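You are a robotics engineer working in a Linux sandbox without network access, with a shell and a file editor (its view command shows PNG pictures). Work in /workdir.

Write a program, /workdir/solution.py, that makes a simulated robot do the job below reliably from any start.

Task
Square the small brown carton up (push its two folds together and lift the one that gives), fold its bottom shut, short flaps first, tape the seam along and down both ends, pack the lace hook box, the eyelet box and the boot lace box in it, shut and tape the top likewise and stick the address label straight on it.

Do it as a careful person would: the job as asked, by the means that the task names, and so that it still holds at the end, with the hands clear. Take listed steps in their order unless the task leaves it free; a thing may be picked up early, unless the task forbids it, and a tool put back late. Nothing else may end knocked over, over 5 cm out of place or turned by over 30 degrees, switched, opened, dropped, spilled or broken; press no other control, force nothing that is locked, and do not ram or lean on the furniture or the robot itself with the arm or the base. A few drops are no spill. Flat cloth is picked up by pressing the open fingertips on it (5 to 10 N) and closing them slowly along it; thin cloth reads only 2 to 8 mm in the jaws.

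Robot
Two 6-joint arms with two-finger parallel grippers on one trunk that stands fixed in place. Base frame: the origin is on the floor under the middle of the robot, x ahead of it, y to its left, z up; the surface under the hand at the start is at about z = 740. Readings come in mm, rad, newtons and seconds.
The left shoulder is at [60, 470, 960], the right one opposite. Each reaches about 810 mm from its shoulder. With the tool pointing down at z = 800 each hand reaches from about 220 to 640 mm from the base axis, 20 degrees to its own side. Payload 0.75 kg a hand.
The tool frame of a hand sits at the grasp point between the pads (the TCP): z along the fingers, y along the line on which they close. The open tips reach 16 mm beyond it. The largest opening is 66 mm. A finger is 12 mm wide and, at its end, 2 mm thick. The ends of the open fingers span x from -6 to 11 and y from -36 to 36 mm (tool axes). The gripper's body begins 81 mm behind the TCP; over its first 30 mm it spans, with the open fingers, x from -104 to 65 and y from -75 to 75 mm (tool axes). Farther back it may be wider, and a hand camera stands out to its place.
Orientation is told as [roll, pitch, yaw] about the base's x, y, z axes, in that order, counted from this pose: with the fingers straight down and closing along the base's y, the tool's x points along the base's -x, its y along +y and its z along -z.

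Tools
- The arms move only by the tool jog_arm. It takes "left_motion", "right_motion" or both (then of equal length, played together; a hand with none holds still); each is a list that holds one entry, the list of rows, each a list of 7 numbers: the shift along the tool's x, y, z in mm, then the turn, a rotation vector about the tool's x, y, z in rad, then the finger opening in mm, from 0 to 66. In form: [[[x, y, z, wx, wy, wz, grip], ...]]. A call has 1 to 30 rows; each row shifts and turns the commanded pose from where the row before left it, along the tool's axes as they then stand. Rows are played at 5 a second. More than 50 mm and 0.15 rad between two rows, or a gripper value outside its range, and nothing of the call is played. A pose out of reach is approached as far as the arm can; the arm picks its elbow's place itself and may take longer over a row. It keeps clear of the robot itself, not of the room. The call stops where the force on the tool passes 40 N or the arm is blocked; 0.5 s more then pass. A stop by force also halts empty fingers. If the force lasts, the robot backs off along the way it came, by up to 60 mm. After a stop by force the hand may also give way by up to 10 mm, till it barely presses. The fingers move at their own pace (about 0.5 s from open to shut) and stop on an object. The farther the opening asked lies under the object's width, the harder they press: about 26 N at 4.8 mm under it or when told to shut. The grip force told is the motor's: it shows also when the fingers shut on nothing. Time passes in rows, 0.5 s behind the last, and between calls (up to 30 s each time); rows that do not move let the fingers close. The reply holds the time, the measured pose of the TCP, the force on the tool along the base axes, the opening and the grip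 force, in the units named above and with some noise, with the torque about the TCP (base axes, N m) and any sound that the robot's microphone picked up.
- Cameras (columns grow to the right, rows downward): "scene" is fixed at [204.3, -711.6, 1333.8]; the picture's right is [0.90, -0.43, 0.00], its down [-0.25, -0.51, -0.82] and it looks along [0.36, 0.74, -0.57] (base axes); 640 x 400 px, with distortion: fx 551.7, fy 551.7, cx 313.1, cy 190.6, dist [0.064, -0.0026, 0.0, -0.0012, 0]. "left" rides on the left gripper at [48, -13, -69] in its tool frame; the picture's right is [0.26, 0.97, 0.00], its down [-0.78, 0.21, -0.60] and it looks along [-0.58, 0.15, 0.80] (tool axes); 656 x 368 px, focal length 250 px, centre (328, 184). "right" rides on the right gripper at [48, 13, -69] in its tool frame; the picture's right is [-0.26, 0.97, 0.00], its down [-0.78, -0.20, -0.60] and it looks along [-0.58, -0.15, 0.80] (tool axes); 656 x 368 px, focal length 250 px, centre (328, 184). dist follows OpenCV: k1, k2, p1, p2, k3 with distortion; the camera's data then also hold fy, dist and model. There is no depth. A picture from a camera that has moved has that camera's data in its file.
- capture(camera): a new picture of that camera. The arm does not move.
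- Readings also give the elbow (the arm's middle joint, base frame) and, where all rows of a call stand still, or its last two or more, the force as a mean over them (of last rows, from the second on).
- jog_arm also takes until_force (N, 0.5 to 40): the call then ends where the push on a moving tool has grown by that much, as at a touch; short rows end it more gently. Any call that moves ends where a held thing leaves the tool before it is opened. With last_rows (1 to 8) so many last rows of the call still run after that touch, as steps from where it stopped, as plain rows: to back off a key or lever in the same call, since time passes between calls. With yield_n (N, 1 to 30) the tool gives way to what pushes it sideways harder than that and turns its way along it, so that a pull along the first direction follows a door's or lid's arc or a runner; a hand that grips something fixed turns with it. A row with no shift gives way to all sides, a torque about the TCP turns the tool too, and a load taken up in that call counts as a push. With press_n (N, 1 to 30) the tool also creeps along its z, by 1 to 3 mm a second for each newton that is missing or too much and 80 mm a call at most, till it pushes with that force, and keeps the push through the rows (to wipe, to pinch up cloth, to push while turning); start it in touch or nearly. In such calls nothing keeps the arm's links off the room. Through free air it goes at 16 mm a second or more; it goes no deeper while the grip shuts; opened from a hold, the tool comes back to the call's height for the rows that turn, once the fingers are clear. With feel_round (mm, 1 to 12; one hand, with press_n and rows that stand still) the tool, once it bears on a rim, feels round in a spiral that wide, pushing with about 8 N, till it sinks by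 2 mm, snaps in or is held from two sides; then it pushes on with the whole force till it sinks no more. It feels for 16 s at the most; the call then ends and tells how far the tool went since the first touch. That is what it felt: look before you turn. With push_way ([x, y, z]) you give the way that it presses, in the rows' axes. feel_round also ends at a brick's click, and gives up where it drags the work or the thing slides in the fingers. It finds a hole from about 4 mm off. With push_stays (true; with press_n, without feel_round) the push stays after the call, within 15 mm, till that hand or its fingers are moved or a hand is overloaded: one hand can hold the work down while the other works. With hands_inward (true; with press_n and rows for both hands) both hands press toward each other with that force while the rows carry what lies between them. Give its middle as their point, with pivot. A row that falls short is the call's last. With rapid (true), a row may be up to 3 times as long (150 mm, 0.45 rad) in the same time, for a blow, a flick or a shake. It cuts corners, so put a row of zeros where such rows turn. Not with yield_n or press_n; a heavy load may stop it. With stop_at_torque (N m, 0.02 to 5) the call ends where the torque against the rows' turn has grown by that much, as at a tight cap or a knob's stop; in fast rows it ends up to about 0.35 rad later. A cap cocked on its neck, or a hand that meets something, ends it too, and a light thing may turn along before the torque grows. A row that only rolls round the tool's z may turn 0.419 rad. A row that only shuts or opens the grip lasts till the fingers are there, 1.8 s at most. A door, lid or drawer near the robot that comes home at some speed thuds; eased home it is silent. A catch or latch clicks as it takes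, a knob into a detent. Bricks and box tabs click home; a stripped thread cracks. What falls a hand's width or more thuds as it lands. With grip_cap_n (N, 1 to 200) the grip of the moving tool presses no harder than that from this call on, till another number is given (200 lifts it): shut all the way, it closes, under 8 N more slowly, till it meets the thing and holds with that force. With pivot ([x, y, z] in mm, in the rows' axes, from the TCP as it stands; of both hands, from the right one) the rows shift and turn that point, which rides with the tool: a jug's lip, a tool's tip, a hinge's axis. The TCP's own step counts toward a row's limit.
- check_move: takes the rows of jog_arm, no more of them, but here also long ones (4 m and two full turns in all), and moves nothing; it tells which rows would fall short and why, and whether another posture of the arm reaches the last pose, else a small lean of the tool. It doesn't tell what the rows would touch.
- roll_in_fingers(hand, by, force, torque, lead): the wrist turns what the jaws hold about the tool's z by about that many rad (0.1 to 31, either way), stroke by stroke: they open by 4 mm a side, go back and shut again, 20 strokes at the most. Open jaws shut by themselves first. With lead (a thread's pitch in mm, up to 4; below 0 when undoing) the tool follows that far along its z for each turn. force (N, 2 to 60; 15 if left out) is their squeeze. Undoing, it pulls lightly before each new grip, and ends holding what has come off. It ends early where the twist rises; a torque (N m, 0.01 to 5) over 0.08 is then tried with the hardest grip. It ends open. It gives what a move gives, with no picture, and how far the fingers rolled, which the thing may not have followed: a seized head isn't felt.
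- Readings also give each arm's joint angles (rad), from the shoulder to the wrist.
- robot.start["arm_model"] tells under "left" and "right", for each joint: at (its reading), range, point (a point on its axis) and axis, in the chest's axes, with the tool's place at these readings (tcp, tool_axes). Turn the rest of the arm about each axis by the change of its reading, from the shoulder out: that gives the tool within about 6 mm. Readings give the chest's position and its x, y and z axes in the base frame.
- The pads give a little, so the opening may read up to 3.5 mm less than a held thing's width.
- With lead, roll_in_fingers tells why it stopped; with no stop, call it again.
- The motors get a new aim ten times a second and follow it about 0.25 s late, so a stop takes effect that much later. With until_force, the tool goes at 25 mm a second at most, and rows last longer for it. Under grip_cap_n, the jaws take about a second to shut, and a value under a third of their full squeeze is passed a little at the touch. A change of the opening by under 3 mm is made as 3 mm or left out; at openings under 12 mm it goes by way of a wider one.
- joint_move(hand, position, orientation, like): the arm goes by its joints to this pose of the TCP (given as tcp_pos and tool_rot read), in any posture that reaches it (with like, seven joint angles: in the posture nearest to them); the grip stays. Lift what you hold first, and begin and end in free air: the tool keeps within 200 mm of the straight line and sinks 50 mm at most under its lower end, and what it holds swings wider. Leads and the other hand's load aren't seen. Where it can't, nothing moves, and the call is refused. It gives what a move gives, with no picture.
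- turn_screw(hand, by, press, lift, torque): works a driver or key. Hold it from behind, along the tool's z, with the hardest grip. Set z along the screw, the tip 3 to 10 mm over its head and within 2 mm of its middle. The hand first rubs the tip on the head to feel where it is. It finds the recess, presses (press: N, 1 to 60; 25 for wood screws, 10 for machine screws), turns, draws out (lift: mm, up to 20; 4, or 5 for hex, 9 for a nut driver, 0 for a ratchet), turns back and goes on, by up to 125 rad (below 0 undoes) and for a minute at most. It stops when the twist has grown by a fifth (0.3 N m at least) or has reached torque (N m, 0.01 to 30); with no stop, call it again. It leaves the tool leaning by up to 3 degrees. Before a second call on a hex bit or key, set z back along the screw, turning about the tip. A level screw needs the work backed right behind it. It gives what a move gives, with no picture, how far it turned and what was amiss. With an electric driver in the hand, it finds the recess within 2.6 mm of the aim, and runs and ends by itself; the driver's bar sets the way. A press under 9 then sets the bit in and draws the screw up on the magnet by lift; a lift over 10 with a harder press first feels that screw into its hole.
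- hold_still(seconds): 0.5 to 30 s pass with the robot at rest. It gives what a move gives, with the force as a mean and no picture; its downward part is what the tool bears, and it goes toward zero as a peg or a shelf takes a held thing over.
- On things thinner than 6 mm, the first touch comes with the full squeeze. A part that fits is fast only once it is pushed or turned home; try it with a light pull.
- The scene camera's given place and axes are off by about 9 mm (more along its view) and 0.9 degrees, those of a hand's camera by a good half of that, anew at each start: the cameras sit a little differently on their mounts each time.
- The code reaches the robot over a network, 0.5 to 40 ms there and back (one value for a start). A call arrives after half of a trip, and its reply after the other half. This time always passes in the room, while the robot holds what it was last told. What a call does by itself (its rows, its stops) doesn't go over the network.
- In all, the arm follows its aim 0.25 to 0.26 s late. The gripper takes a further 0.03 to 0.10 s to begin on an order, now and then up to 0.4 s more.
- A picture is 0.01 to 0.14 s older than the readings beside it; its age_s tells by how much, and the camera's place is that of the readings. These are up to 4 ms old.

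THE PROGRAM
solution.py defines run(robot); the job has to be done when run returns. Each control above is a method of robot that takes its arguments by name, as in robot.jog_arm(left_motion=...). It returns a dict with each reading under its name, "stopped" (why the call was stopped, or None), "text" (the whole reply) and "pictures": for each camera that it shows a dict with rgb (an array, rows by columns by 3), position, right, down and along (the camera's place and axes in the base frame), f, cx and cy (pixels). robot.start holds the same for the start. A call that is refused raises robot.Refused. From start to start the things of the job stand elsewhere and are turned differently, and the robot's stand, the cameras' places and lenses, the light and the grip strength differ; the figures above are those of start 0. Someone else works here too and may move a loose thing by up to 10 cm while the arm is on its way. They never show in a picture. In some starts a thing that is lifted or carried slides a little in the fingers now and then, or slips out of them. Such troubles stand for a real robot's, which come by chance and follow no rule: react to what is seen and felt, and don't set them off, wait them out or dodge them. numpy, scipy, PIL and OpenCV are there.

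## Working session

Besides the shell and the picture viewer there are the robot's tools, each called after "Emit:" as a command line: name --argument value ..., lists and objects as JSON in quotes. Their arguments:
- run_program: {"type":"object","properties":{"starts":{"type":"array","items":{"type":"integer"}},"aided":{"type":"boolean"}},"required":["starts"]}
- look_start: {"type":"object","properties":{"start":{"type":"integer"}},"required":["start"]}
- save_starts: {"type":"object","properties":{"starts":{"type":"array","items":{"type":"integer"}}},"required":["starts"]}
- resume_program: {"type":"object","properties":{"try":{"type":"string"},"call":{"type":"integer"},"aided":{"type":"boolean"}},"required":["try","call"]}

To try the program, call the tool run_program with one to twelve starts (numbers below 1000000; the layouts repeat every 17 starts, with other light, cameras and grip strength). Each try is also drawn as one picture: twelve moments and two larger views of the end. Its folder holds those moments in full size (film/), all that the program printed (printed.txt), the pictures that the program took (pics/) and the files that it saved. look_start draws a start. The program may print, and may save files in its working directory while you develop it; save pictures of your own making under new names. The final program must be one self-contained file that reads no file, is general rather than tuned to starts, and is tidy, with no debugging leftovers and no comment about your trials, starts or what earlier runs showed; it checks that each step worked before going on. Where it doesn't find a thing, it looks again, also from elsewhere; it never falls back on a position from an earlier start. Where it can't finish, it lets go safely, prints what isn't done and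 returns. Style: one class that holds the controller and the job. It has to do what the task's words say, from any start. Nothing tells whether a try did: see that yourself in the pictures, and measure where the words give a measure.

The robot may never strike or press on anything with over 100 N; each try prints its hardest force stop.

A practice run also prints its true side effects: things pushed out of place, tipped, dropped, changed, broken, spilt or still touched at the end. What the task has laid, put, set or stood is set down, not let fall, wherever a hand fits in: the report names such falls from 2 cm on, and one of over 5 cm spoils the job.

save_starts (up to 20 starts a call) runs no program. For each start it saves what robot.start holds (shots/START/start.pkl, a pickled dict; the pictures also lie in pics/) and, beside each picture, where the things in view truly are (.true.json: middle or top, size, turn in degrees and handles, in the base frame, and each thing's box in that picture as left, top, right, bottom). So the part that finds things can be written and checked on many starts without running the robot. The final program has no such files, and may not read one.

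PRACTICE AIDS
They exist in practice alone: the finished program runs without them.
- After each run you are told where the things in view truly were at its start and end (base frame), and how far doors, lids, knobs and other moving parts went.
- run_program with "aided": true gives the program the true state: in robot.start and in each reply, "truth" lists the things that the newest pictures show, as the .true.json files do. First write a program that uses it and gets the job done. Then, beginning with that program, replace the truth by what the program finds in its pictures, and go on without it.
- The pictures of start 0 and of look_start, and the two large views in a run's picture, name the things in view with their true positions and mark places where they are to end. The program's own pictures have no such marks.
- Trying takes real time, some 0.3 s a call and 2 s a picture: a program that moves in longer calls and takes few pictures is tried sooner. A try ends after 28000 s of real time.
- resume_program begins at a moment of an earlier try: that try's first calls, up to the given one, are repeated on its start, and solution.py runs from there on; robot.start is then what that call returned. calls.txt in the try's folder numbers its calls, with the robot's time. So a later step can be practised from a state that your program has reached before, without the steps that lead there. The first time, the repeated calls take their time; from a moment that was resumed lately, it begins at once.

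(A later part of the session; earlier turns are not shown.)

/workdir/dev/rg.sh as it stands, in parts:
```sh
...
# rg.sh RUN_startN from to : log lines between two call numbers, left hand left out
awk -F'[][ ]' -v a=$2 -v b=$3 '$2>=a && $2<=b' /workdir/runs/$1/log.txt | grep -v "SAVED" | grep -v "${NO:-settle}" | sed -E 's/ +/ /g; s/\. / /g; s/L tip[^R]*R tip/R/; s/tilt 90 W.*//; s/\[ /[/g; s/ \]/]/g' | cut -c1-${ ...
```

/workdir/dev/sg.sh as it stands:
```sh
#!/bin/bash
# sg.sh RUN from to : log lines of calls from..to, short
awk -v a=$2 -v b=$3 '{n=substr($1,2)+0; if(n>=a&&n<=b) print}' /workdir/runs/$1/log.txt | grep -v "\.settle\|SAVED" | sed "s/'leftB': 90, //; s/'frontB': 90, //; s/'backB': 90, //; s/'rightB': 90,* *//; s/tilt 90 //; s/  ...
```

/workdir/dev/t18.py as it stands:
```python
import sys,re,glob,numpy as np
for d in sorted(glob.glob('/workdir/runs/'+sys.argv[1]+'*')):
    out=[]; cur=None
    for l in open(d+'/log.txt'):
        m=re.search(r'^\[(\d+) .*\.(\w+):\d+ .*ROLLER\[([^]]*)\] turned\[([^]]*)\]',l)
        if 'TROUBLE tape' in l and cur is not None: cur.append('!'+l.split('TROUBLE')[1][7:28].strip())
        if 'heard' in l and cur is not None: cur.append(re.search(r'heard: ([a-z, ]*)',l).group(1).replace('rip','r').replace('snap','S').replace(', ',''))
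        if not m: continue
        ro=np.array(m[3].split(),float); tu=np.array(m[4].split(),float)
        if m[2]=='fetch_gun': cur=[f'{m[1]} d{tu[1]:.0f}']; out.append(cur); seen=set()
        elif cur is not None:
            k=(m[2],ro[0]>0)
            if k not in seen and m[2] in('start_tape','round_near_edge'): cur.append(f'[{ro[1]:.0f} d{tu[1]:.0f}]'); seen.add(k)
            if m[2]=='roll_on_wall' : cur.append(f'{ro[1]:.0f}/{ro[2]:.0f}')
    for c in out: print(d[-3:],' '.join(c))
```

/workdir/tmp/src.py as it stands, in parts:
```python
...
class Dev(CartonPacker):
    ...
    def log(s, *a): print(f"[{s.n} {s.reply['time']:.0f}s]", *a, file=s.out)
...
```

View /workdir/tmp/v.png

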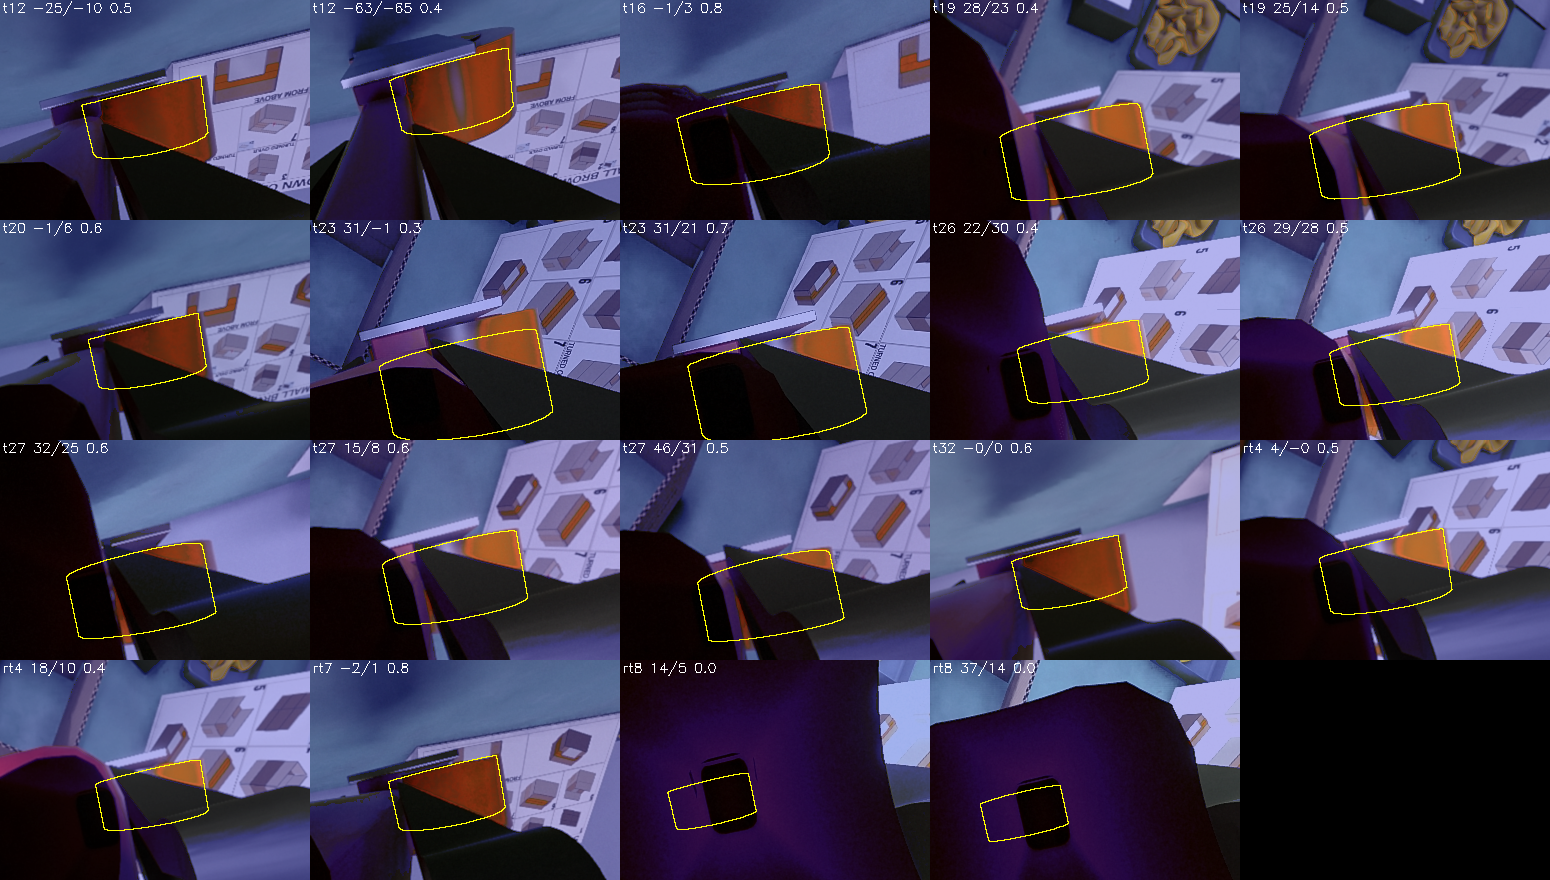

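```bash
cd /workdir && W=250 dev/sg.sh 098_start188 272 351 | grep -v "set_down\|return_gun" | sed 's/L tip[^R]*R tip/R tip/' | cut -c1-200 | head -60; python3 dev/t18.py 098 | cut -c1-220
```

```text
[272 638s] measure (card, amber, red, cloth) [58] from [0 0 0 0] to [1.5 1.9 -2.7 -3.8] sup 0.90 sh 0.97 
[272 638s] SIGHT aside 18.310294682296952
[273 639s] .start_tape:1632 R tip[468.6 -88.7 862.7] m[-1.7 -0.8 -6.8] F[6 3 -7] w21.8 g24.9 ROLLER[124.5 2 -49.6] turned[-1.3 -3 -0.7] axle[0.6 3.1] 
[274 640s] !! jog_arm [heard: rip] [-0.5 1.6 22.3] [0.8 0.3 -11.7]
[274 640s] .roll_on_wall:1592 R tip[449.1 -104.7 865.4] m[-2.2 -2 -3.7] F[1 0 -12] w22.6 g24.9 ROLLER[116.4 1.9 -47.2] turned[-0.3 -2.8 3.8] axle[-0.2 3 ] TRUE [383.7 -183.4 861 ] -142.0 W 87.5 {leftB
[275 642s] .touch_wall:1600 R tip[438.6 -110 868.5] m[-3.2 0.2 -0.8] F[-16 -11 -17] w23.5 g25.3 ROLLER[116.7 -0.1 -44.1] turned[-2.6 -3.9 6.8] axle[2.1 4 ] TRUE [383.8 -183.3 861 ] -142.0 W 87.6 {left
[276 644s] !! jog_arm [heard: rip] [-0.9 1.7 23.2] [27.4 18 7.2]
[276 644s] .roll_on_wall:1592 R tip[435.5 -109.8 897.4] m[-2.9 -4.7 -5.4] F[27 18 7] w23.6 g24.8 ROLLER[116.2 -6.2 -11.5] turned[-7.2 -5.2 7.1] axle[4.8 6.8] 
[277 645s] .start_tape:1639 R tip[456.4 -90.3 902.3] m[-0.1 0.7 -3.2] F[20 14 7] w21.9 g24.7 ROLLER[118.9 0.9 -11.2] turned[-2.8 -4.2 0.5] axle[1.2 4.9] 
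[278 646s] .start_tape:1639 R tip[455.3 -91.1 940.1] m[-1.3 -0.1 -0.4] F[-19 -14 -20] w21.8 g24.4 ROLLER[117.5 0.7 26.8] turned[-2.5 -4.3 0.3] axle[1.2 4.9] 
[279 648s] .start_tape:1639 R tip[431.2 -111 938.1] m[2.7 1.8 -2.4] F[19 14 8] w21.8 g24.9 ROLLER[86.3 -1.5 24.9] turned[-3.7 -4.4 0.3] axle[1.9 5 ] 
[280 649s] !! jog_arm [heard: rip] [0 2 22.1] [12.9 7.1 17.1]
[280 649s] .roll_on_top:1588 R tip[426.3 -118.9 924.6] m[2.5 -2.4 -1 ] F[13 7 17] w21.8 g25.1 ROLLER[74.3 -5.7 11.4] turned[-4 -4.6 -0.6] axle[2.1 5.7] 
[281 650s] .finish_tape:1660 R tip[426.2 -118.9 924.7] m[2.4 -2.4 -0.9] F[12 6 17] w21.8 g24.6 ROLLER[75.4 -5.5 11.3] turned[-3.2 -4.7 -0.2] axle[1.3 5.7] TRUE [383.8 -183.3 861 ] -142.0 W 87.6 {le
[282 652s] .finish_tape:1660 R tip[426.1 -118.9 924.8] m[2.2 -2.4 -0.8] F[10 7 15] w21.8 g24.7 ROLLER[75.1 -5.8 11.3] turned[-3 -4.9 -0.3] axle[1.1 5.8] TRUE [383.8 -183.3 861 ] -142.0 W 87.6 {l
[283 654s] .finish_tape:1660 R tip[425.8 -118.8 924.6] m[1.9 -2.3 -1 ] F[9 6 15] w21.8 g25.1 ROLLER[75.1 -5.8 11.3] turned[-2.9 -4.9 -0.3] axle[1.1 5.8] TRUE [383.8 -183.3 861 ] -142.0 W 87.6 {leftB: 
[284 655s] .finish_tape:1661 R tip[425.7 -118.8 924.6] m[1.9 -2.3 -1 ] F[9 5 13] w21.8 g24.3 ROLLER[75.1 -5.8 11.3] turned[-2.9 -4.9 -0.3] axle[1.1 5.8] TRUE [383.8 -183.3 861 ] -142.0 W 87.6 {leftB
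[285 659s] !! jog_arm [heard: rip, rip, rip] [-0.1 1.1 17 ] [8 6.2 11 ]
[285 659s] .roll_on_top:1588 R tip[384.2 -149.6 921.1] m[1.7 -0.9 0.1] F[8 6 11] w21.9 g24.7 ROLLER[27.7 -8.4 11.2] turned[-3.1 -6.1 1.2] axle[-0.2 7 ] TRUE [383.8 -183.3 861 ] -142.0 W 87.6 {leftB: 
[286 661s] !! jog_arm [heard: rip] [-1.1 0.7 17 ] [7.1 3.5 10 ]
[286 661s] .roll_on_top:1588 R tip[347.3 -176.8 917.4] m[1 0.2 -1 ] F[7 4 10] w22.3 g25.0 ROLLER[-12.6 -11.6 11.4] turned[-3.8 -7.1 3 ] axle[-0.6 7.9] 
[287 664s] !! jog_arm [heard: rip] [-0.9 0.9 17.6] [7.1 3.4 8.9]
[287 664s] .roll_on_top:1588 R tip[310.1 -207.4 910.6] m[-0.7 -2.8 -4.3] F[7 3 9] w22.8 g24.5 ROLLER[-54.8 -27.1 13.6] turned[-5.1 -10.9 5.2] axle[-2.4 11.8] TRUE [382.8 -183.3 861 ] -142.0 W 87.6 
[288 667s] !! jog_arm [heard: snap] [-1.5 0.7 16.4] [4 4.5 2 ]
[288 667s] .roll_on_top:1588 R tip[267.3 -245.8 895 ] m[-6.9 -12.6 -15.1] F[4 4 2] w22.3 g24.8 ROLLER[-145.3 -29.9 -21.4] turned[-0.9 -10.6 -4.4] axle[-6.5 8.9] 
[289 668s] .roll_on_top:1588 R tip[260.3 -250.7 887.7] m[-10.6 -14.9 -20 ] F[-3 -2 -13] w22.1 g24.7 ROLLER[-153.4 -28.9 -27.3] turned[-0.7 -10.8 -4.2] axle[-6.6 9 ] 
[290 669s] .roll_on_top:1588 R tip[258.9 -251.9 885.7] m[-10.9 -15.3 -21.2] F[-5 -2 -14] w22.1 g24.8 ROLLER[-156.3 -29.2 -29.8] turned[-0.7 -10.6 -4.3] axle[-6.5 8.9] 
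[291 670s] .roll_on_top:1588 R tip[294.4 -216.8 937.5] m[1.5 1.8 3 ] F[4 3 4] w22.1 g24.9 ROLLER[-104.5 -23.7 18 ] turned[-1.4 -10.4 -4.3] axle[-6.7 7.9] 
[292 671s] .roll_on_top:1588 R tip[286.5 -207.7 937.4] m[1 0.2 2.9] F[6 -1 4] w22.1 g25.2 ROLLER[-103.5 -11.1 19.5] turned[-0.9 -10.4 -3.9] axle[-6.8 7.9] 
[293 672s] .roll_on_top:1588 R tip[250.4 -239.8 885.9] m[-12 -13.9 -20.9] F[-4 -2 -14] w22.1 g24.3 ROLLER[-154.5 -13.6 -28.6] turned[-0.6 -10.6 -4.1] axle[-6.6 8.9] 
[294 674s] .roll_on_top:1588 R tip[286.7 -206.6 936.4] m[1.2 1.3 1.9] F[6 4 4] w22.1 g25.1 ROLLER[-102.9 -10.3 18.5] turned[-1 -10.4 -3.9] axle[-6.8 7.9] 
[295 675s] .roll_on_top:1588 R tip[300.8 -228.1 936.7] m[0.5 1.2 2.2] F[-5 4 -12] w22.1 g25.2 ROLLER[-105.2 -35.1 16.9] turned[-0.1 -10.3 -4.2] axle[-7.2 7 ] 
[296 676s] .roll_on_top:1588 R tip[265.9 -264.5 886.7] m[-11.3 -17.2 -20.1] F[-5 -1 -12] w22.1 g25.0 ROLLER[-157.4 -42.6 -28.7] turned[-1.6 -10.1 -4.2] axle[-5.6 8.9] 
[297 678s] .roll_on_top:1588 R tip[300.8 -229 938.1] m[0.5 0.3 3.6] F[5 0 3] w22.1 g25.9 ROLLER[-106.4 -37.4 19 ] turned[-0.9 -10.5 -4.2] axle[-6.7 7.9] 
[298 679s] .roll_on_top:1588 R tip[310.1 -241.8 938.3] m[0.2 1.5 3.8] F[-5 4 -13] w22.1 g24.1 ROLLER[-107.1 -51.8 18 ] turned[-0.4 -10.2 -4.3] axle[-6.8 6.9] 
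[299 680s] .roll_on_top:1588 R tip[275.2 -278.1 888.7] m[-11.6 -16.8 -18.2] F[-6 -4 -12] w22.1 g25.1 ROLLER[-159.3 -59.1 -26.8] turned[-1.2 -10.3 -4.3] axle[-6.1 8.8] 
[300 681s] .roll_on_top:1588 R tip[310.8 -243.6 937.4] m[0.9 -0.3 2.9] F[7 3 2] w22.1 g24.4 ROLLER[-107.7 -53 17.5] turned[0 -10.3 -4.3] axle[-7.3 7 ] 
[301 684s] .roll_on_top:1588 R tip[277 -193.9 937.2] m[1 -0 2.7] F[6 1 4] w22.1 g24.9 ROLLER[-102.9 7.3 19.2] turned[-1.3 -10.1 -4.2] axle[-6.3 8 ] 
[302 685s] .roll_on_top:1588 R tip[243 -226.6 886.8] m[-9.8 -14.7 -20.1] F[-4 -3 -13] w22.1 g24.7 ROLLER[-153.1 3.5 -28.7] turned[-1.5 -9.8 -4.4] axle[-5.6 8.9] 
[303 686s] .finish_tape:1666 R tip[289.4 -219.6 934.5] m[-0.3 1.5 4 ] F[6 5 3] w22.1 g25.1 ROLLER[-108.5 -21.1 15.1] turned[-0.4 -10.2 -4.1] axle[-7 7] 
[304 688s] .finish_tape:1667 L tip[344.9 -142.7 917.6] m[-1.8 -1.2 2.5] F[-2 0 24] ROLLER[-108.5 -21.1 15.1] turned[-0.5 -10.2 -4 ] axle[-7 7] TRUE [382.8 -183.3 861 ] -142.0 W 87.6 {leftB: 95, rightB
[305 689s] .round_near_edge:1648 R tip[266.3 -239.5 932 ] m[1.3 0.9 3.5] F[6 2 3] w22.1 g24.6 ROLLER[-141.2 -21 10.8] turned[-0.8 -9.8 -4.7] axle[-6.8 7.1] 
[306 691s] .round_near_edge:1650 R tip[267.1 -240.1 913.5] m[2.2 0.3 5 ] F[3 -5 2] w22.1 g24.6 ROLLER[-139.6 -23.1 -6.4] turned[-0.4 -10.1 -4.3] axle[-7.4 7 ] 
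[307 692s] .round_near_edge:1652 R tip[267.9 -237.9 900.3] m[1.4 1.3 5.8] F[0 -5 3] w22.1 g24.7 ROLLER[-137.2 -21.9 -19.2] turned[-0.2 -10 -4.1] axle[-7.1 7 ] 
[308 693s] .roll_on_wall:1592 R tip[284 -226.4 910.3] m[5.8 3.6 9.5] F[0 -5 4] w22.1 g25.5 ROLLER[-117 -21.4 -11 ] turned[-0.7 -9.7 -4.2] axle[-6.7 7.1] 
[309 694s] .roll_on_wall:1592 R tip[284.5 -224.7 912.4] m[4 3.5 8.7] F[4 1 3] w22.3 g24.8 ROLLER[-118.1 -23.6 -10.8] turned[-0.8 -10.3 -5 ] axle[-7.3 7 ] TRUE [382.8 -182.3 861 ] -142.0 W 87.6 {le
[310 696s] .roll_on_wall:1592 R tip[288.8 -223.6 916.8] m[6.1 2.9 10.2] F[4 2 1] w22.8 g24.9 ROLLER[-118.4 -22.7 -11.7] turned[0.2 -9.8 -6.8] axle[-7.9 6 ] 
[311 697s] .roll_on_wall:1592 R tip[290 -221.9 920.1] m[5.2 3 10.6] F[3 2 1] w23.0 g25.3 ROLLER[-118.2 -24 -10.2] turned[0.6 -10.2 -7.3] axle[-8.3 6 ] 
[312 698s] .roll_on_wall:1592 R tip[294.1 -219 924.5] m[7.1 4.2 11.9] F[3 2 2] w23.1 g25.2 ROLLER[-119.8 -33.6 -9.5] turned[8.2 -14.5 -7.6] axle[-16 2] 
[313 699s] .roll_on_wall:1592 R tip[295.1 -216.6 927.5] m[6 5 11.9] F[4 0 2] w23.5 g24.9 ROLLER[-119.9 -33.7 -9.3] turned[9.3 -15.2 -8.2] axle[-17.1 1 ] 
[314 700s] .roll_on_wall:1592 R tip[271.5 -234.4 895.3] m[0.3 1.1 2.8] F[-8 -2 -12] w23.1 g25.6 ROLLER[-148.1 -30.3 -34 ] turned[7.1 -13.9 -7.3] axle[-14.8 3.9] 
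[315 702s] .roll_on_wall:1592 R tip[266.7 -223.1 897.3] m[2.9 1.7 4.8] F[5 -4 3] w23.1 g24.9 ROLLER[-143.9 -18.5 -30.1] turned[7.8 -14.2 -6.9] axle[-15.4 4 ] 
[316 703s] .roll_on_wall:1592 R tip[285.5 -208 924.5] m[5.2 4 10.9] F[3 2 3] w23.1 g25.2 ROLLER[-120.1 -19.4 -9.5] turned[7.7 -14.5 -7.5] axle[-16 2] 
[317 704s] .roll_on_wall:1592 R tip[265 -222.5 896.3] m[1.2 2.3 3.8] F[-6 -3 -13] w23.1 g25.0 ROLLER[-145.9 -16.4 -32.9] turned[6.8 -13.8 -7.5] axle[-14.4 4 ] 
[318 706s] .roll_on_wall:1592 R tip[279.5 -243.4 896.6] m[0.9 2.8 4.1] F[-5 6 -12] w23.1 g24.4 ROLLER[-146.6 -41.9 -32.3] turned[6.7 -13.7 -7 ] axle[-14.5 4 ] 
[319 707s] .roll_on_wall:1592 R tip[301.7 -229.5 925.6] m[6.7 3.9 12 ] F[3 -0 1] w23.3 g25.1 ROLLER[-121.1 -46.6 -9.5] turned[7.9 -14.6 -7.9] axle[-16 2] 
[320 708s] .roll_on_wall:1592 R tip[280.4 -244.9 896.2] m[1.9 1.3 3.7] F[-9 -1 -11] w23.1 g25.1 ROLLER[-148.1 -44.9 -33.6] turned[7.4 -14.4 -7.4] axle[-15.4 4 ] 
[321 709s] .roll_on_wall:1592 R tip[289.5 -258.8 895.3] m[1.3 1.4 2.8] F[-4 8 -12] w23.1 g25.1 ROLLER[-150.1 -60.5 -35 ] turned[7.1 -13.9 -7.6] axle[-14.8 3.9] 
[322 710s] .roll_on_wall:1592 R tip[310.8 -244 926.3] m[6.1 3.4 12.7] F[3 -3 2] w23.1 g24.7 ROLLER[-121.5 -63.5 -7.8] turned[7.9 -14.7 -7.4] axle[-16.1 2 ] 
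[323 712s] .roll_on_wall:1592 R tip[291.2 -259.4 896.9] m[3 0.8 4.4] F[-8 0 -11] w23.1 g25.4 ROLLER[-148.8 -63.4 -32.2] turned[7.8 -14.5 -7.1] axle[-15.8 4 ] 
187 284 d-1
187 285 d1 [-0 d0] r -2/-47 r r -8/-15 r rr r rr r [-2 d-0] r -2/-27 r -1/-55 S
187 718 d2
187 719 d2 [14 d2] r 4/-46 r 8/-12 r !the left arm cannot r S !there is no room for
187 858 d-1
187 859 d1 [-2 d0] r 1/-44 r 4/-9 r rr rr r rr [-4 d-0] r 2/-23 rSr 1/-54 S
188 267 d-3
188 268 d-3 [-18 d-3] r 2/-47 r -6/-12 r rrr r r S [-21 d-10] -21/-11 -24/-11 -23/-12 -24/-10 -34/-10 -34/-9 -30/-34 -18/-30 -19/-10 -16/-33 -42/-32 -47/-10 -45/-34 -60/-35 -64/-8 -63/-32 -0/-29 r -4/-6 -6/-31 0/-60 20/-
188 403 d0
188 404 d0 [-2 d-0] r -1/-43 r r -7/-8 r rrr rr r rr [-12 d-0] -14/-6 -15/-6 -15/-7 -14/-6 -13/-6 -13/-5 -16/-29 -3/-29 r -3/-6 r -1/-35 S !the move was stopped !the move was stopped !the move was stopped !the move was s
189 274 d0
189 275 d2 [-3 d1] r 10/-48 r 4/-14 r rrr r r rr [12 d1] 16/-24 16/-24 16/-23 17/-25 17/-24 18/-20 24/-34 38/-33 31/-17 32/-34 4/-36 r 2/-19 r 3/-43 S
189 699 d0
189 700 d2 [-1 d1] r 2/-35 r 1/3 r rr rr r r [3 d1] 1/-17 -2/-15 -1/-16 r -1/-14 r -3/-43 S
190 296 d1
190 297 d16 [68 d10] !the gun has turned in
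190 361 d0
190 362 d1 !the move was stopped
190 409 d0
190 410 d0 [-3 d-0] r 7/-52 r -1/-17 r rr rr r rr [9 d0] r 8/-23 r 8/-51 S !a long flap catches o
190 902 d-0
190 903 d-0 [9 d2] 1/-39 2/-36 2/-36 1/-36 r 1/-36 r 2/-19 r rr r rr r [2 d2] r r 7/-36 rSr 6/-55 S
191 279 d0
191 280 d1 [-4 d0] r 10/-42 r 3/-10 r rrr r rr r [14 d0] r 12/-28 r 14/-58 S
191 625 d3
191 626 d4 [13 d4] r 9/-43 r 13/-10 r rr rr r rr [6 d2] 7/-20 7/-22 r 9/-21 r 7/-51 S
192 268 d-1
192 269 d-0 [-7 d-1] r 2/-47 r -2/-14 r rrr r rr r [6 d-1] r 6/-22 r 4/-52 S
192 616 d0
192 617 d-0 [-7 d-0] r 5/-45 r 8/-11 r rrr r r rr [2 d-1] r 3/-19 r -1/-50 S
193 320 d1
193 321 d2 [14 d3] 21/-43 21/-39 r 14/-39 rr 7/-10 r rrr r rr r [20 d1] 21/-20 23/-19 22/-21 23/-20 23/-19 23/-16 23/-31 36/-30 40/-16 37/-33 13/-33 r 13/-14 r 9/-36 S
193 713 d2
193 714 d2 [8 d2] !the gun has turned in
193 786 d2
193 787 d3 [18 d4] !the gun has turned in
193 855 d-0
193 856 d0 [-2 d1] !the gun has turned in
193 934 d2
193 935 d2 [9 d2] !the gun has turned in
193 1008 d2
193 1009 d2 [12 d4] 66/-50 67/-46 68/-46 66/-47 65/-48 63/-48 68/-53 82/-54 96/-51 92/-54 66/-50 71/-54 71/-57 54/-50 57/-54 57/-56 119/-57 120/-56 118/-57 88/-53 97/-56 95/-58 108/-57 107/-57 107/-56 78/-54 82/-56 !the 
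194 274 d0
194 275 d-0 [-0 d0] 2/-47 2/-44 2/-44 2/-44 0/-44 r 1/-44 r -4/-21 r r r rr rr [6 d-1] r 4/-30 r -8/-64 S
194 653 d1
194 654 d1 [5 d2] r 14/-39 r 8/0 r rrr r rr r [11 d-0] 9/-16 7/-16 r 8/-16 r 4/-46 S
195 265 d0
195 266 d1 [5 d1] r 12/-50 r 3/-18 r rr rr rr r [19 d0] 17/-17 17/-17 17/-17 17/-18 17/-16 17/-17 14/-34 27/-34 30/-14 29/-39 3/-36 r 3/-15 r -2/-43 S
195 648 d0
195 649 d0 [-2 d-0] r 8/-47 r r 10/-13 r rr rr r rr [9 d-1] 7/-28 r 6/-28 rSr 5/-57 S
196 293 d1
196 294 d2 [6 d2] r 5/-43 rr -0/-11 r rrr r r rr [11 d1] r 12/-29 r 12/-53 S
196 678 d-1
196 679 d-1 [-13 d-1] r -3/-44 r r 1/-9 r rrr r r rr [7 d-1] r 5/-27 rSr 4/-56 S
197 282 d-1
197 283 d-2 [-5 d-1] r -2/-46 rr -2/-14 r rrr r rr r [3 d-3] r 2/-27 r 4/-58 S !the move was stopped !the move was stopped !the move was stopped !the move was stopped !the move was stopped
198 289 d2
198 290 d2 [6 d2] 11/-47 11/-40 11/-41 r 10/-42 r 2/-16 r r rr r rr [16 d1] 16/-23 15/-24 15/-25 14/-24 17/-24 16/-23 15/-38 29/-35 28/-16 33/-38 7/-39 r 2/-12 r -3/-42 S
198 681 d-1
198 682 d-1 [-3 d-1] r 7/-48 r 10/-13 r rr rr rr r [5 d-1] 3/-15 3/-14 r 3/-16 r -1/-46 S
```

```bash
cd /workdir && W=260 dev/sg.sh 098_start187 722 790 | grep -v "set_down\|return_gun"| cut -c1-260 | head -40
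```

```text
[722 1495s] .start_tape:1629 L tip[320 -254.8 848.9] m[0.3 2.4 1.3] F[-0 1 17] R tip[423.7 -115.3 804.6] m[-1.3 1.5 2.6] F[-15 -11 -9] w21.8 g32.7 ROLLER[116.8 14.1 -42 ] turned[1.2 2.2 -1.3] axle[0.8 -2.2] 
[726 1497s] measure (card, amber, red, cloth) [112] from [0 0 0 0] to [1.3 4.1 0.2 3.9] sup 0.99 sh 0.93 
[726 1497s] SIGHT aside -11.709309427067467
[727 1498s] .start_tape:1632 L tip[320.1 -254.8 848.9] m[0.4 2.4 1.3] F[-1 2 16] R tip[432.7 -122.7 802.7] m[0.6 -0.9 0.7] F[-16 -10 -10] w21.8 g32.8 ROLLER[116.3 1.3 -44 ] turned[-0.5 2.2 -1.2] axle[1.9 -1.8] 
[728 1499s] !! jog_arm [heard: rip] [0.3 1.4 17 ] [15.4 12 -4.5]
[728 1499s] .roll_on_wall:1592 L tip[320.1 -254.8 848.9] m[0.4 2.4 1.3] F[0 1 17] R tip[417.5 -141.4 800.9] m[-0.2 -0.3 -0.7] F[15 12 -4] w22.4 g33.0 ROLLER[116.2 4.4 -45.8] turned[1.2 2.5 5 ] axle[0.7 -2.7] 
[729 1500s] .touch_wall:1600 L tip[320.1 -254.8 848.9] m[0.4 2.4 1.3] F[0 2 16] R tip[408.3 -152.1 804.1] m[-2.1 -1.3 2.2] F[-12 -4 -10] w23.0 g33.2 ROLLER[115.5 1.8 -44.3] turned[-0.6 2 6.2] axle[1.6 -1.8] TRUE [349.3 -217.8 792 ] 52.0 W 87.6 {leftT: 90, fron
[730 1502s] !! jog_arm [heard: rip] [-1.4 1.3 16.8] [20.8 15.4 0.5]
[730 1502s] .roll_on_wall:1592 L tip[320.1 -254.8 848.9] m[0.4 2.4 1.3] F[-1 1 17] R tip[402.5 -149.1 833.7] m[-3.1 -1.8 -1.6] F[21 15 0] w23.0 g33.4 ROLLER[114.7 8.1 -12.5] turned[-1.9 2.1 6.2] axle[2.7 -1.8] 
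[731 1504s] .start_tape:1639 L tip[320.1 -254.9 848.9] m[0.4 2.4 1.3] F[-1 1 17] R tip[420.5 -127.3 838.1] m[0 0.1 0.1] F[17 10 1] w21.8 g32.9 ROLLER[120.7 10 -10.5] turned[1.1 2.4 0.2] axle[0.7 -2.9] 
[732 1505s] .start_tape:1639 L tip[320.1 -254.9 848.9] m[0.4 2.4 1.3] F[-1 1 17] R tip[420.1 -126.8 874.4] m[-0.4 0.6 1.4] F[-7 -4 -11] w21.8 g33.2 ROLLER[121.3 10.6 25.5] turned[0.5 2.5 0.4] axle[1.3 -2.8] 
[733 1507s] .start_tape:1639 L tip[320.1 -254.9 848.9] m[0.4 2.4 1.3] F[-1 2 18] R tip[399 -153.3 872 ] m[-0.2 2.6 -1 ] F[16 9 2] w21.8 g32.8 ROLLER[85.8 8.4 23.4] turned[-1.1 2.4 -0 ] axle[2.8 -2 ] 
[734 1508s] !! jog_arm [heard: rip] [0.4 0.2 16.8] [4 -0.4 17 ]
[734 1508s] .roll_on_top:1588 L tip[320.1 -254.8 848.8] m[0.4 2.4 1.2] F[0 0 17] R tip[398 -163.1 859.8] m[2.4 -2.5 1.7] F[4 -0 17] w21.8 g33.1 ROLLER[76.8 4.3 10.6] turned[1 2.3 -0.3] axle[0.5 -2.1] 
[734 1508s] TROUBLE tape2 the left arm cannot reach its place @shut_and_tape>finish_tape>move
[735 1510s] !! jog_arm [heard: snap] [-1.1 1.7 16.6] [-14.9 -9.9 -16.3]
[749 1531s] .fingers:513 L tip[320.1 -254.9 848.9] m[0.4 2.4 1.3] F[-0 0 17] R tip[425 -499.7 753.9] m[-0.5 0.3 -0.5] F[3 1 -4] 
[753 1539s] .fingers:513 L tip[320.1 -254.9 848.9] m[0.4 2.4 1.3] F[-0 0 17] 
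[756 1549s] .fingers:513 R tip[280.3 -700.1 1102.5] m[-3.4 0.2 2.8] F[3 -2 -2] 
[759 1555s] .fingers:513 L tip[378.1 469.8 1097.7] m[-3 -0.2 -2 ] F[6 -1 2] 
[768 1575s] measure carton [113, 114, 115] from [344.1 -219.7 53.1 91.9 90 90 90 90 ] to [343.8 -218.5 51.8 91.4 90 90 90 90 ] sup 0.94 sh 0.98 TRUE [349.3 -217.8 792 ] 52.0 W 87.6 {leftT: 90, frontT: 90, backT: 90, rightT: 90}
[768 1575s] choose right (58, 0) room 19 [25 -33 152 -155 -35 135] 0.0s
[771 1585s] !! jog_arm ["right hand out of reach, approached as far as the arm can: row 6 (row 6: the arm would meet the robots body; short by 6.0 mm and 0.0 rad)"] [6.3 -0.2 1.3] [0.9 1.3 3.2]
[771 1585s] .push_back:1345 R tip[261.1 -320.5 789.9] m[0 0 0] F[1 1 3] 
[771 1585s] ===== tape2
[779 1602s] measure carton [116, 117, 118] from [343.8 -218.5 51.8 91.4 90 90 90 90 ] to [343.2 -219.6 51.8 91.5 90 90 90 90 ] sup 0.87 sh 0.98 TRUE [349.3 -217.8 792 ] 52.0 W 87.6 {leftT: 90, frontT: 90, backT: 90, rightT: 90}
[783 1608s] measure tape gun [119, 120] from [484.7 -471.6 10.2 769 ] to [494.1 -470.7 10.4 769 ] sup 0.86 sh 0.95 TRUE [501.0, -470.0, 769.0] 10.0 tilt 0
[783 1608s] choose right ((45, 55), 180) room 23 [11 34 72 34 104 49] 0.0s
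[784 1612s] WHY [joint1@8/9]
[784 1612s] choose left None room -inf 0.0 0.0s
[784 1612s] TROUBLE tape2 there is no room for the left hand @shut_and_tape>shut_long_flaps>face_flaps>prepare
[785 1614s] .fingers:513 R tip[435.5 -275.3 940 ] m[0.9 1.2 -0.5] F[-15 -4 -2] 
[788 1621s] .fingers:513 L tip[379.6 470.8 1099 ] m[-1.6 0.8 -0.7] F[5 -1 0] 
```

```bash
cd /workdir && python3 - <<'E'
import glob,re
for d in sorted(glob.glob('/workdir/runs/098_start*')):
    out=[];tr=None
    for l in open(d+'/log.txt'):
        m=re.search(r'TRUE \[ *([-\d.]+) +([-\d.]+) +(79\d|86\d)\.? *\] (\S+)',l)
        if m: tr='%.0f,%.0f,%.0f'%(float(m[1]),float(m[2]),float(m[4])%180)
        if '=====' in l and l.split()[-1] in('tape1','turn','shift2','pack0','crease2','tape2','label'): out.append(l.split()[-1]+' '+str(tr))
    print(d[-3:],' | '.join(out))
E
cat src/50_square.py | sed -n 150,289p
```

```text
187 tape1 394,-154,39 | turn 390,-156,42 | shift2 392,-156,25 | pack0 366,-184,53 | crease2 366,-184,53 | tape2 354,-210,52 | tape2 349,-218,52 | tape2 375,-184,51 | label 376,-183,51
188 tape1 382,-181,39 | tape1 384,-183,38 | turn 396,-193,40 | shift2 398,-190,25 | pack0 368,-180,53 | crease2 368,-180,53 | tape2 375,-174,50 | tape2 382,-181,54 | tape2 372,-176,53 | tape2 377,-181,56 | tape2 381,-185,58
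189 tape1 385,-181,37 | turn 400,-178,41 | shift2 402,-183,26 | pack0 359,-175,55 | crease2 359,-175,55 | tape2 376,-166,57 | label 377,-166,57
190 tape1 374,-191,35 | tape1 377,-192,35 | tape1 377,-192,35 | turn 376,-186,38 | shift2 381,-185,26 | pack0 368,-172,53 | pack0 368,-172,53 | crease2 368,-172,53 | tape2 373,-170,52 | tape2 371,-169,53 | label 375,-166,54
191 tape1 371,-188,37 | turn 369,-187,40 | shift2 373,-227,26 | pack0 358,-176,55 | crease2 358,-176,55 | tape2 364,-183,56 | label 365,-182,57
192 tape1 382,-193,35 | turn 386,-194,36 | shift2 386,-204,25 | pack0 370,-178,53 | crease2 368,-180,53 | tape2 377,-180,53 | label 380,-177,54
193 tape1 376,-188,35 | turn 388,-182,40 | shift2 391,-179,25 | pack0 361,-180,53 | crease2 361,-180,53 | tape2 357,-194,52 | tape2 357,-194,52 | tape2 357,-194,52 | tape2 357,-194,52 | tape2 357,-194,52
194 tape1 384,-146,39 | turn 370,-161,41 | shift2 379,-143,24 | pack0 361,-182,53 | crease2 361,-182,53 | tape2 355,-189,51 | label 355,-189,51
195 tape1 382,-190,35 | turn 386,-190,37 | shift2 396,-189,24 | pack0 367,-176,53 | crease2 367,-176,53 | tape2 375,-168,52 | label 375,-168,52
196 tape1 382,-193,35 | turn 386,-189,37 | shift2 402,-191,25 | pack0 365,-182,54 | crease2 365,-182,54 | tape2 362,-188,53 | label 362,-188,53
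197 tape1 375,-191,34 | turn 378,-193,34 | shift2 376,-213,24 | pack0 362,-182,52 | crease2 362,-182,52 | tape2 368,-179,52 | tape2 374,-182,56 | tape2 364,-179,52 | tape2 370,-185,55 | tape2 373,-187,58
198 tape1 404,-149,36 | turn 408,-150,39 | turn 408,-150,39 | shift2 410,-150,25 | pack0 369,-178,54 | crease2 369,-178,54 | tape2 368,-186,53 | label 368,-186,53
            self.move(5, left=self.aim('left'), right=self.hook(roll, angle if angle > 8 else 35, 0, -8))
            self.play(right=[self.hook(roll, a, 0, -7) for a in np.linspace(max(angle, 35), 82, 13)])
            if np.linalg.norm(self.miss('right')) > 18:
                self.play(right=[self.hook(roll, a, 0, -3) for a in range(77, 30, -5)])
                raise RuntimeError('the opening carton is caught on something')
            self.move(3, 4, right=self.leaning(roll, 81))
            carton.at[3] = 90
            self.nudge('left', 15 * unit(Z - axes[:, 2]))
            self.withdraw('left', 190)
            self.play(right=[self.leaning(roll, a) for a in np.linspace(82, 138, 14)])
            self.wait(30)
            self.play(right=[self.hook(roll, a, 0, -9, np.interp(a, (70, 100, 130), (12, 0, -6)))
                             for a in range(125, 69, -5)])
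            self.nudge('right', 40 * Z)
        else:
            self.withdraw('left')
        self.withdraw('right', 70)
        self.park('left')

    @staticmethod
    def pinch(crease, yaw, pitch, heading=0, aside=0, back=38):
        """The pose of the fingers on a long flap; it rises by this pitch from its crease, toward the carton's right."""
        axes = yawed(yaw - 90) @ spin(1, np.radians(pitch))
        return tip_at(crease + axes @ [-back, aside, 0], axes @ pointing(heading, 0, -90), 3 * X)

    @staticmethod
    def right_crease(spot, rim):
        return np.r_[spot[:2], rim] + (SHORT + CARD / 2) * level(spot[2] - 90)

    def free_spot(self, spot, shape, needs=lambda at: []):
        """The place near this one where the standing carton has room, and a way for each (hand, opening, ways)."""
        best, found = -np.inf, None
        for cost, shift in SHIFTS:
            at = np.r_[np.add(spot, shift), 90, np.zeros(4)]
            if 10 - cost > best:
                room = min(10, self.leeway(shape(at), 'carton') - 5)
                for hand, opening, ways in needs(at) if room - cost > best else []:
                    if room - cost > best:
                        room = min(room, self.choose(hand, ways, ('carton', *SIDE), opening, room).room)
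                if room > self.least_room() and room - cost > best:
                    best, found = room - cost, at
        if found is None:
            raise RuntimeError('there is no free place for the carton')
        return found

    def raising_way(self, heading, dip, spot=FOLDING_SPOT):
        """How the right hand takes the lying carton by its upper bottom flap and stands it on its top flaps.

        The carton is swung only in the air, since dragging it sideways would shut its soft creases again.
        """
        yaw = self.things['carton'].at[2] + 180
        crease = self.by_lying(0, 2 * SHORT + 1.5 * CARD) + HIGH * level(yaw + 90)
        end = self.right_crease(spot, TABLE + FLAP + 2 * HIGH)
        start, rest = self.pinch(crease, yaw, dip, heading), self.pinch(end, spot[2], 90, heading)
        lifted = crease + 115 * Z + 20 * level(yaw - 90)
        swing = [self.pinch(lifted + (end + 60 * Z - lifted) * [t, t, t ** 4], yaw + (spot[2] - yaw) * t,
                            dip + (90 - dip) * t, heading) for t in np.linspace(0, 1, 8)]
        before = shifted(start, 62 * level(yaw + 90) - 3 * Z)
        return [shifted(before, 30 * Z), before, start, *swing, rest]

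    def carry_by_flap(self, way):
        """Shut the fingers on a flap at the way's first pose, carry the carton along it and let go."""
        self.move(12, right=way[0])
        self.settle('right')
        if not 1 < self.fingers('right', 0) < 7:
            self.fingers('right', 52)
            self.nudge('right', -65 * way[0][1][:, 2], 12)
            raise RuntimeError('the fingers missed the flap')
        self.play(right=[pose for a, b in zip(way, way[1:-1]) for pose in between(a, b, 15, 4.5)])
        self.set_down('right', way[-1], 28)
        self.fingers('right', 36)

    def stand_up(self):
        """Stand the squared carton on its top flaps."""
        carton, spot = self.things['carton'], self.free_spot(FOLDING_SPOT, upturned_carton)
        way = self.reach_for('right', 'carton', self.raising_way, [(*choice, spot) for choice in RAISINGS], 52)
        self.move(right=way[1])
        self.carry_by_flap(way[2:])
        spot[3] = carton.at[3]
        self.stands(upturned_carton, spot, TABLE + FLAP + 2 * HIGH)
        self.nudge('right', -80 * self.aim('right')[1][:, 2])
        self.inspect('carton', 'right', 'left')

    def stands(self, shape, at, rim):
        """Note that the carton now stands with open flaps, whose long creases are at this height."""
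        self.add('carton', shape, at, ('card',), ('amber',), (12, 12, 6, 5, 15, 15, 15, 15), range(-30, 150, 10)).rim = rim
        self.spot = None

    def working_ways(self, at):
        """The tightest ways that the hands take at the carton if it stands here: in taping it and clamping it."""
        with self.supposing('carton', at):
            flap, aside, (dips,), (roll,) = LONG_PUSHERS['left']
            holding = self.pushing(flap, 100, dips, roll, aside), self.holding(*ON_SEAM), self.holding(*BY_SEAM)
            needs = [('right', 22, [(None, self.far_way(*FAR_STARTS[2]) + self.near_way(NEAR_PITCHES[-1]))]),
                     ('left', 66, [(None, [pose[:2] for pose in holding])])]
            if self.things['carton'].shape is upturned_carton:
                needs += self.turning_ways(np.r_[at[:2], TURNED_YAW], 0.15)
            return needs

    def shift_carton(self, spot):
        """Lift the empty carton by a long flap and stand it on the free place nearest to the spot."""
        carton = self.things['carton']
        spot = self.free_spot(spot, carton.shape, self.working_ways)

        def way(heading):
            pitch = 90 - carton.at[4]
            start = self.pinch(self.right_crease(carton.at, carton.rim), carton.at[2], pitch, heading)
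            end = self.pinch(self.right_crease(spot, carton.rim), spot[2], pitch, heading)
            return [shifted(start, -85 * start[1][:, 2]), start, shifted(start, 28 * Z), shifted(end, 28 * Z), end]

        self.carry_by_flap(self.reach_for('right', 'carton', way, [(0,), (15,), (-15,)], 60)[1:])
        carton.at[:3] = self.spot = spot[:3]
        self.nudge('right', -80 * self.aim('right')[1][:, 2])
        self.inspect('carton', 'right', 'left')

    def push_back(self, wall):
        """If the carton has strayed from its spot toward a wall's side (right, far, left, near), push it back by that wall."""
        carton, inward = self.things['carton'], level(self.spot[2] + 90 + 90 * wall)
        stray = (self.spot[:2] - carton.at[:2]) @ inward[:2]
        if stray < 16:
            return
        goal = np.r_[carton.at[:2] + stray * inward[:2], self.spot[2]]

        def pose(at, gap, dip, roll):
            heading, half = at[2] + 90 + 90 * wall, (SHORT, LONG)[wall % 2] + CARD + gap
            return tip_at(np.r_[at[:2], carton.rim - 60] - half * level(heading), pointing(heading, dip, roll))

        def way(*stance):
            return [shifted(pose(carton.at, 26, *stance), 130 * Z), pose(carton.at, 26, *stance), pose(goal, 3, *stance)]

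        ways = [(stance, way(*stance)) for stance in product((45, 58, 68, 32), (0, 180))]
        hand = max(SIDE, key=lambda hand: self.choose(hand, ways, ['carton'], 66).room)
        _, before, end = way(*self.prepare(hand, ways, ['carton'], 66))
        self.move(**{hand: before})
        self.settle(hand)
        self.move(6, **{hand: end})
        carton.at[:3] = goal
        self.nudge(hand, -22 * inward)
        self.withdraw(hand)
        self.inspect('carton', hand, other(hand))
```

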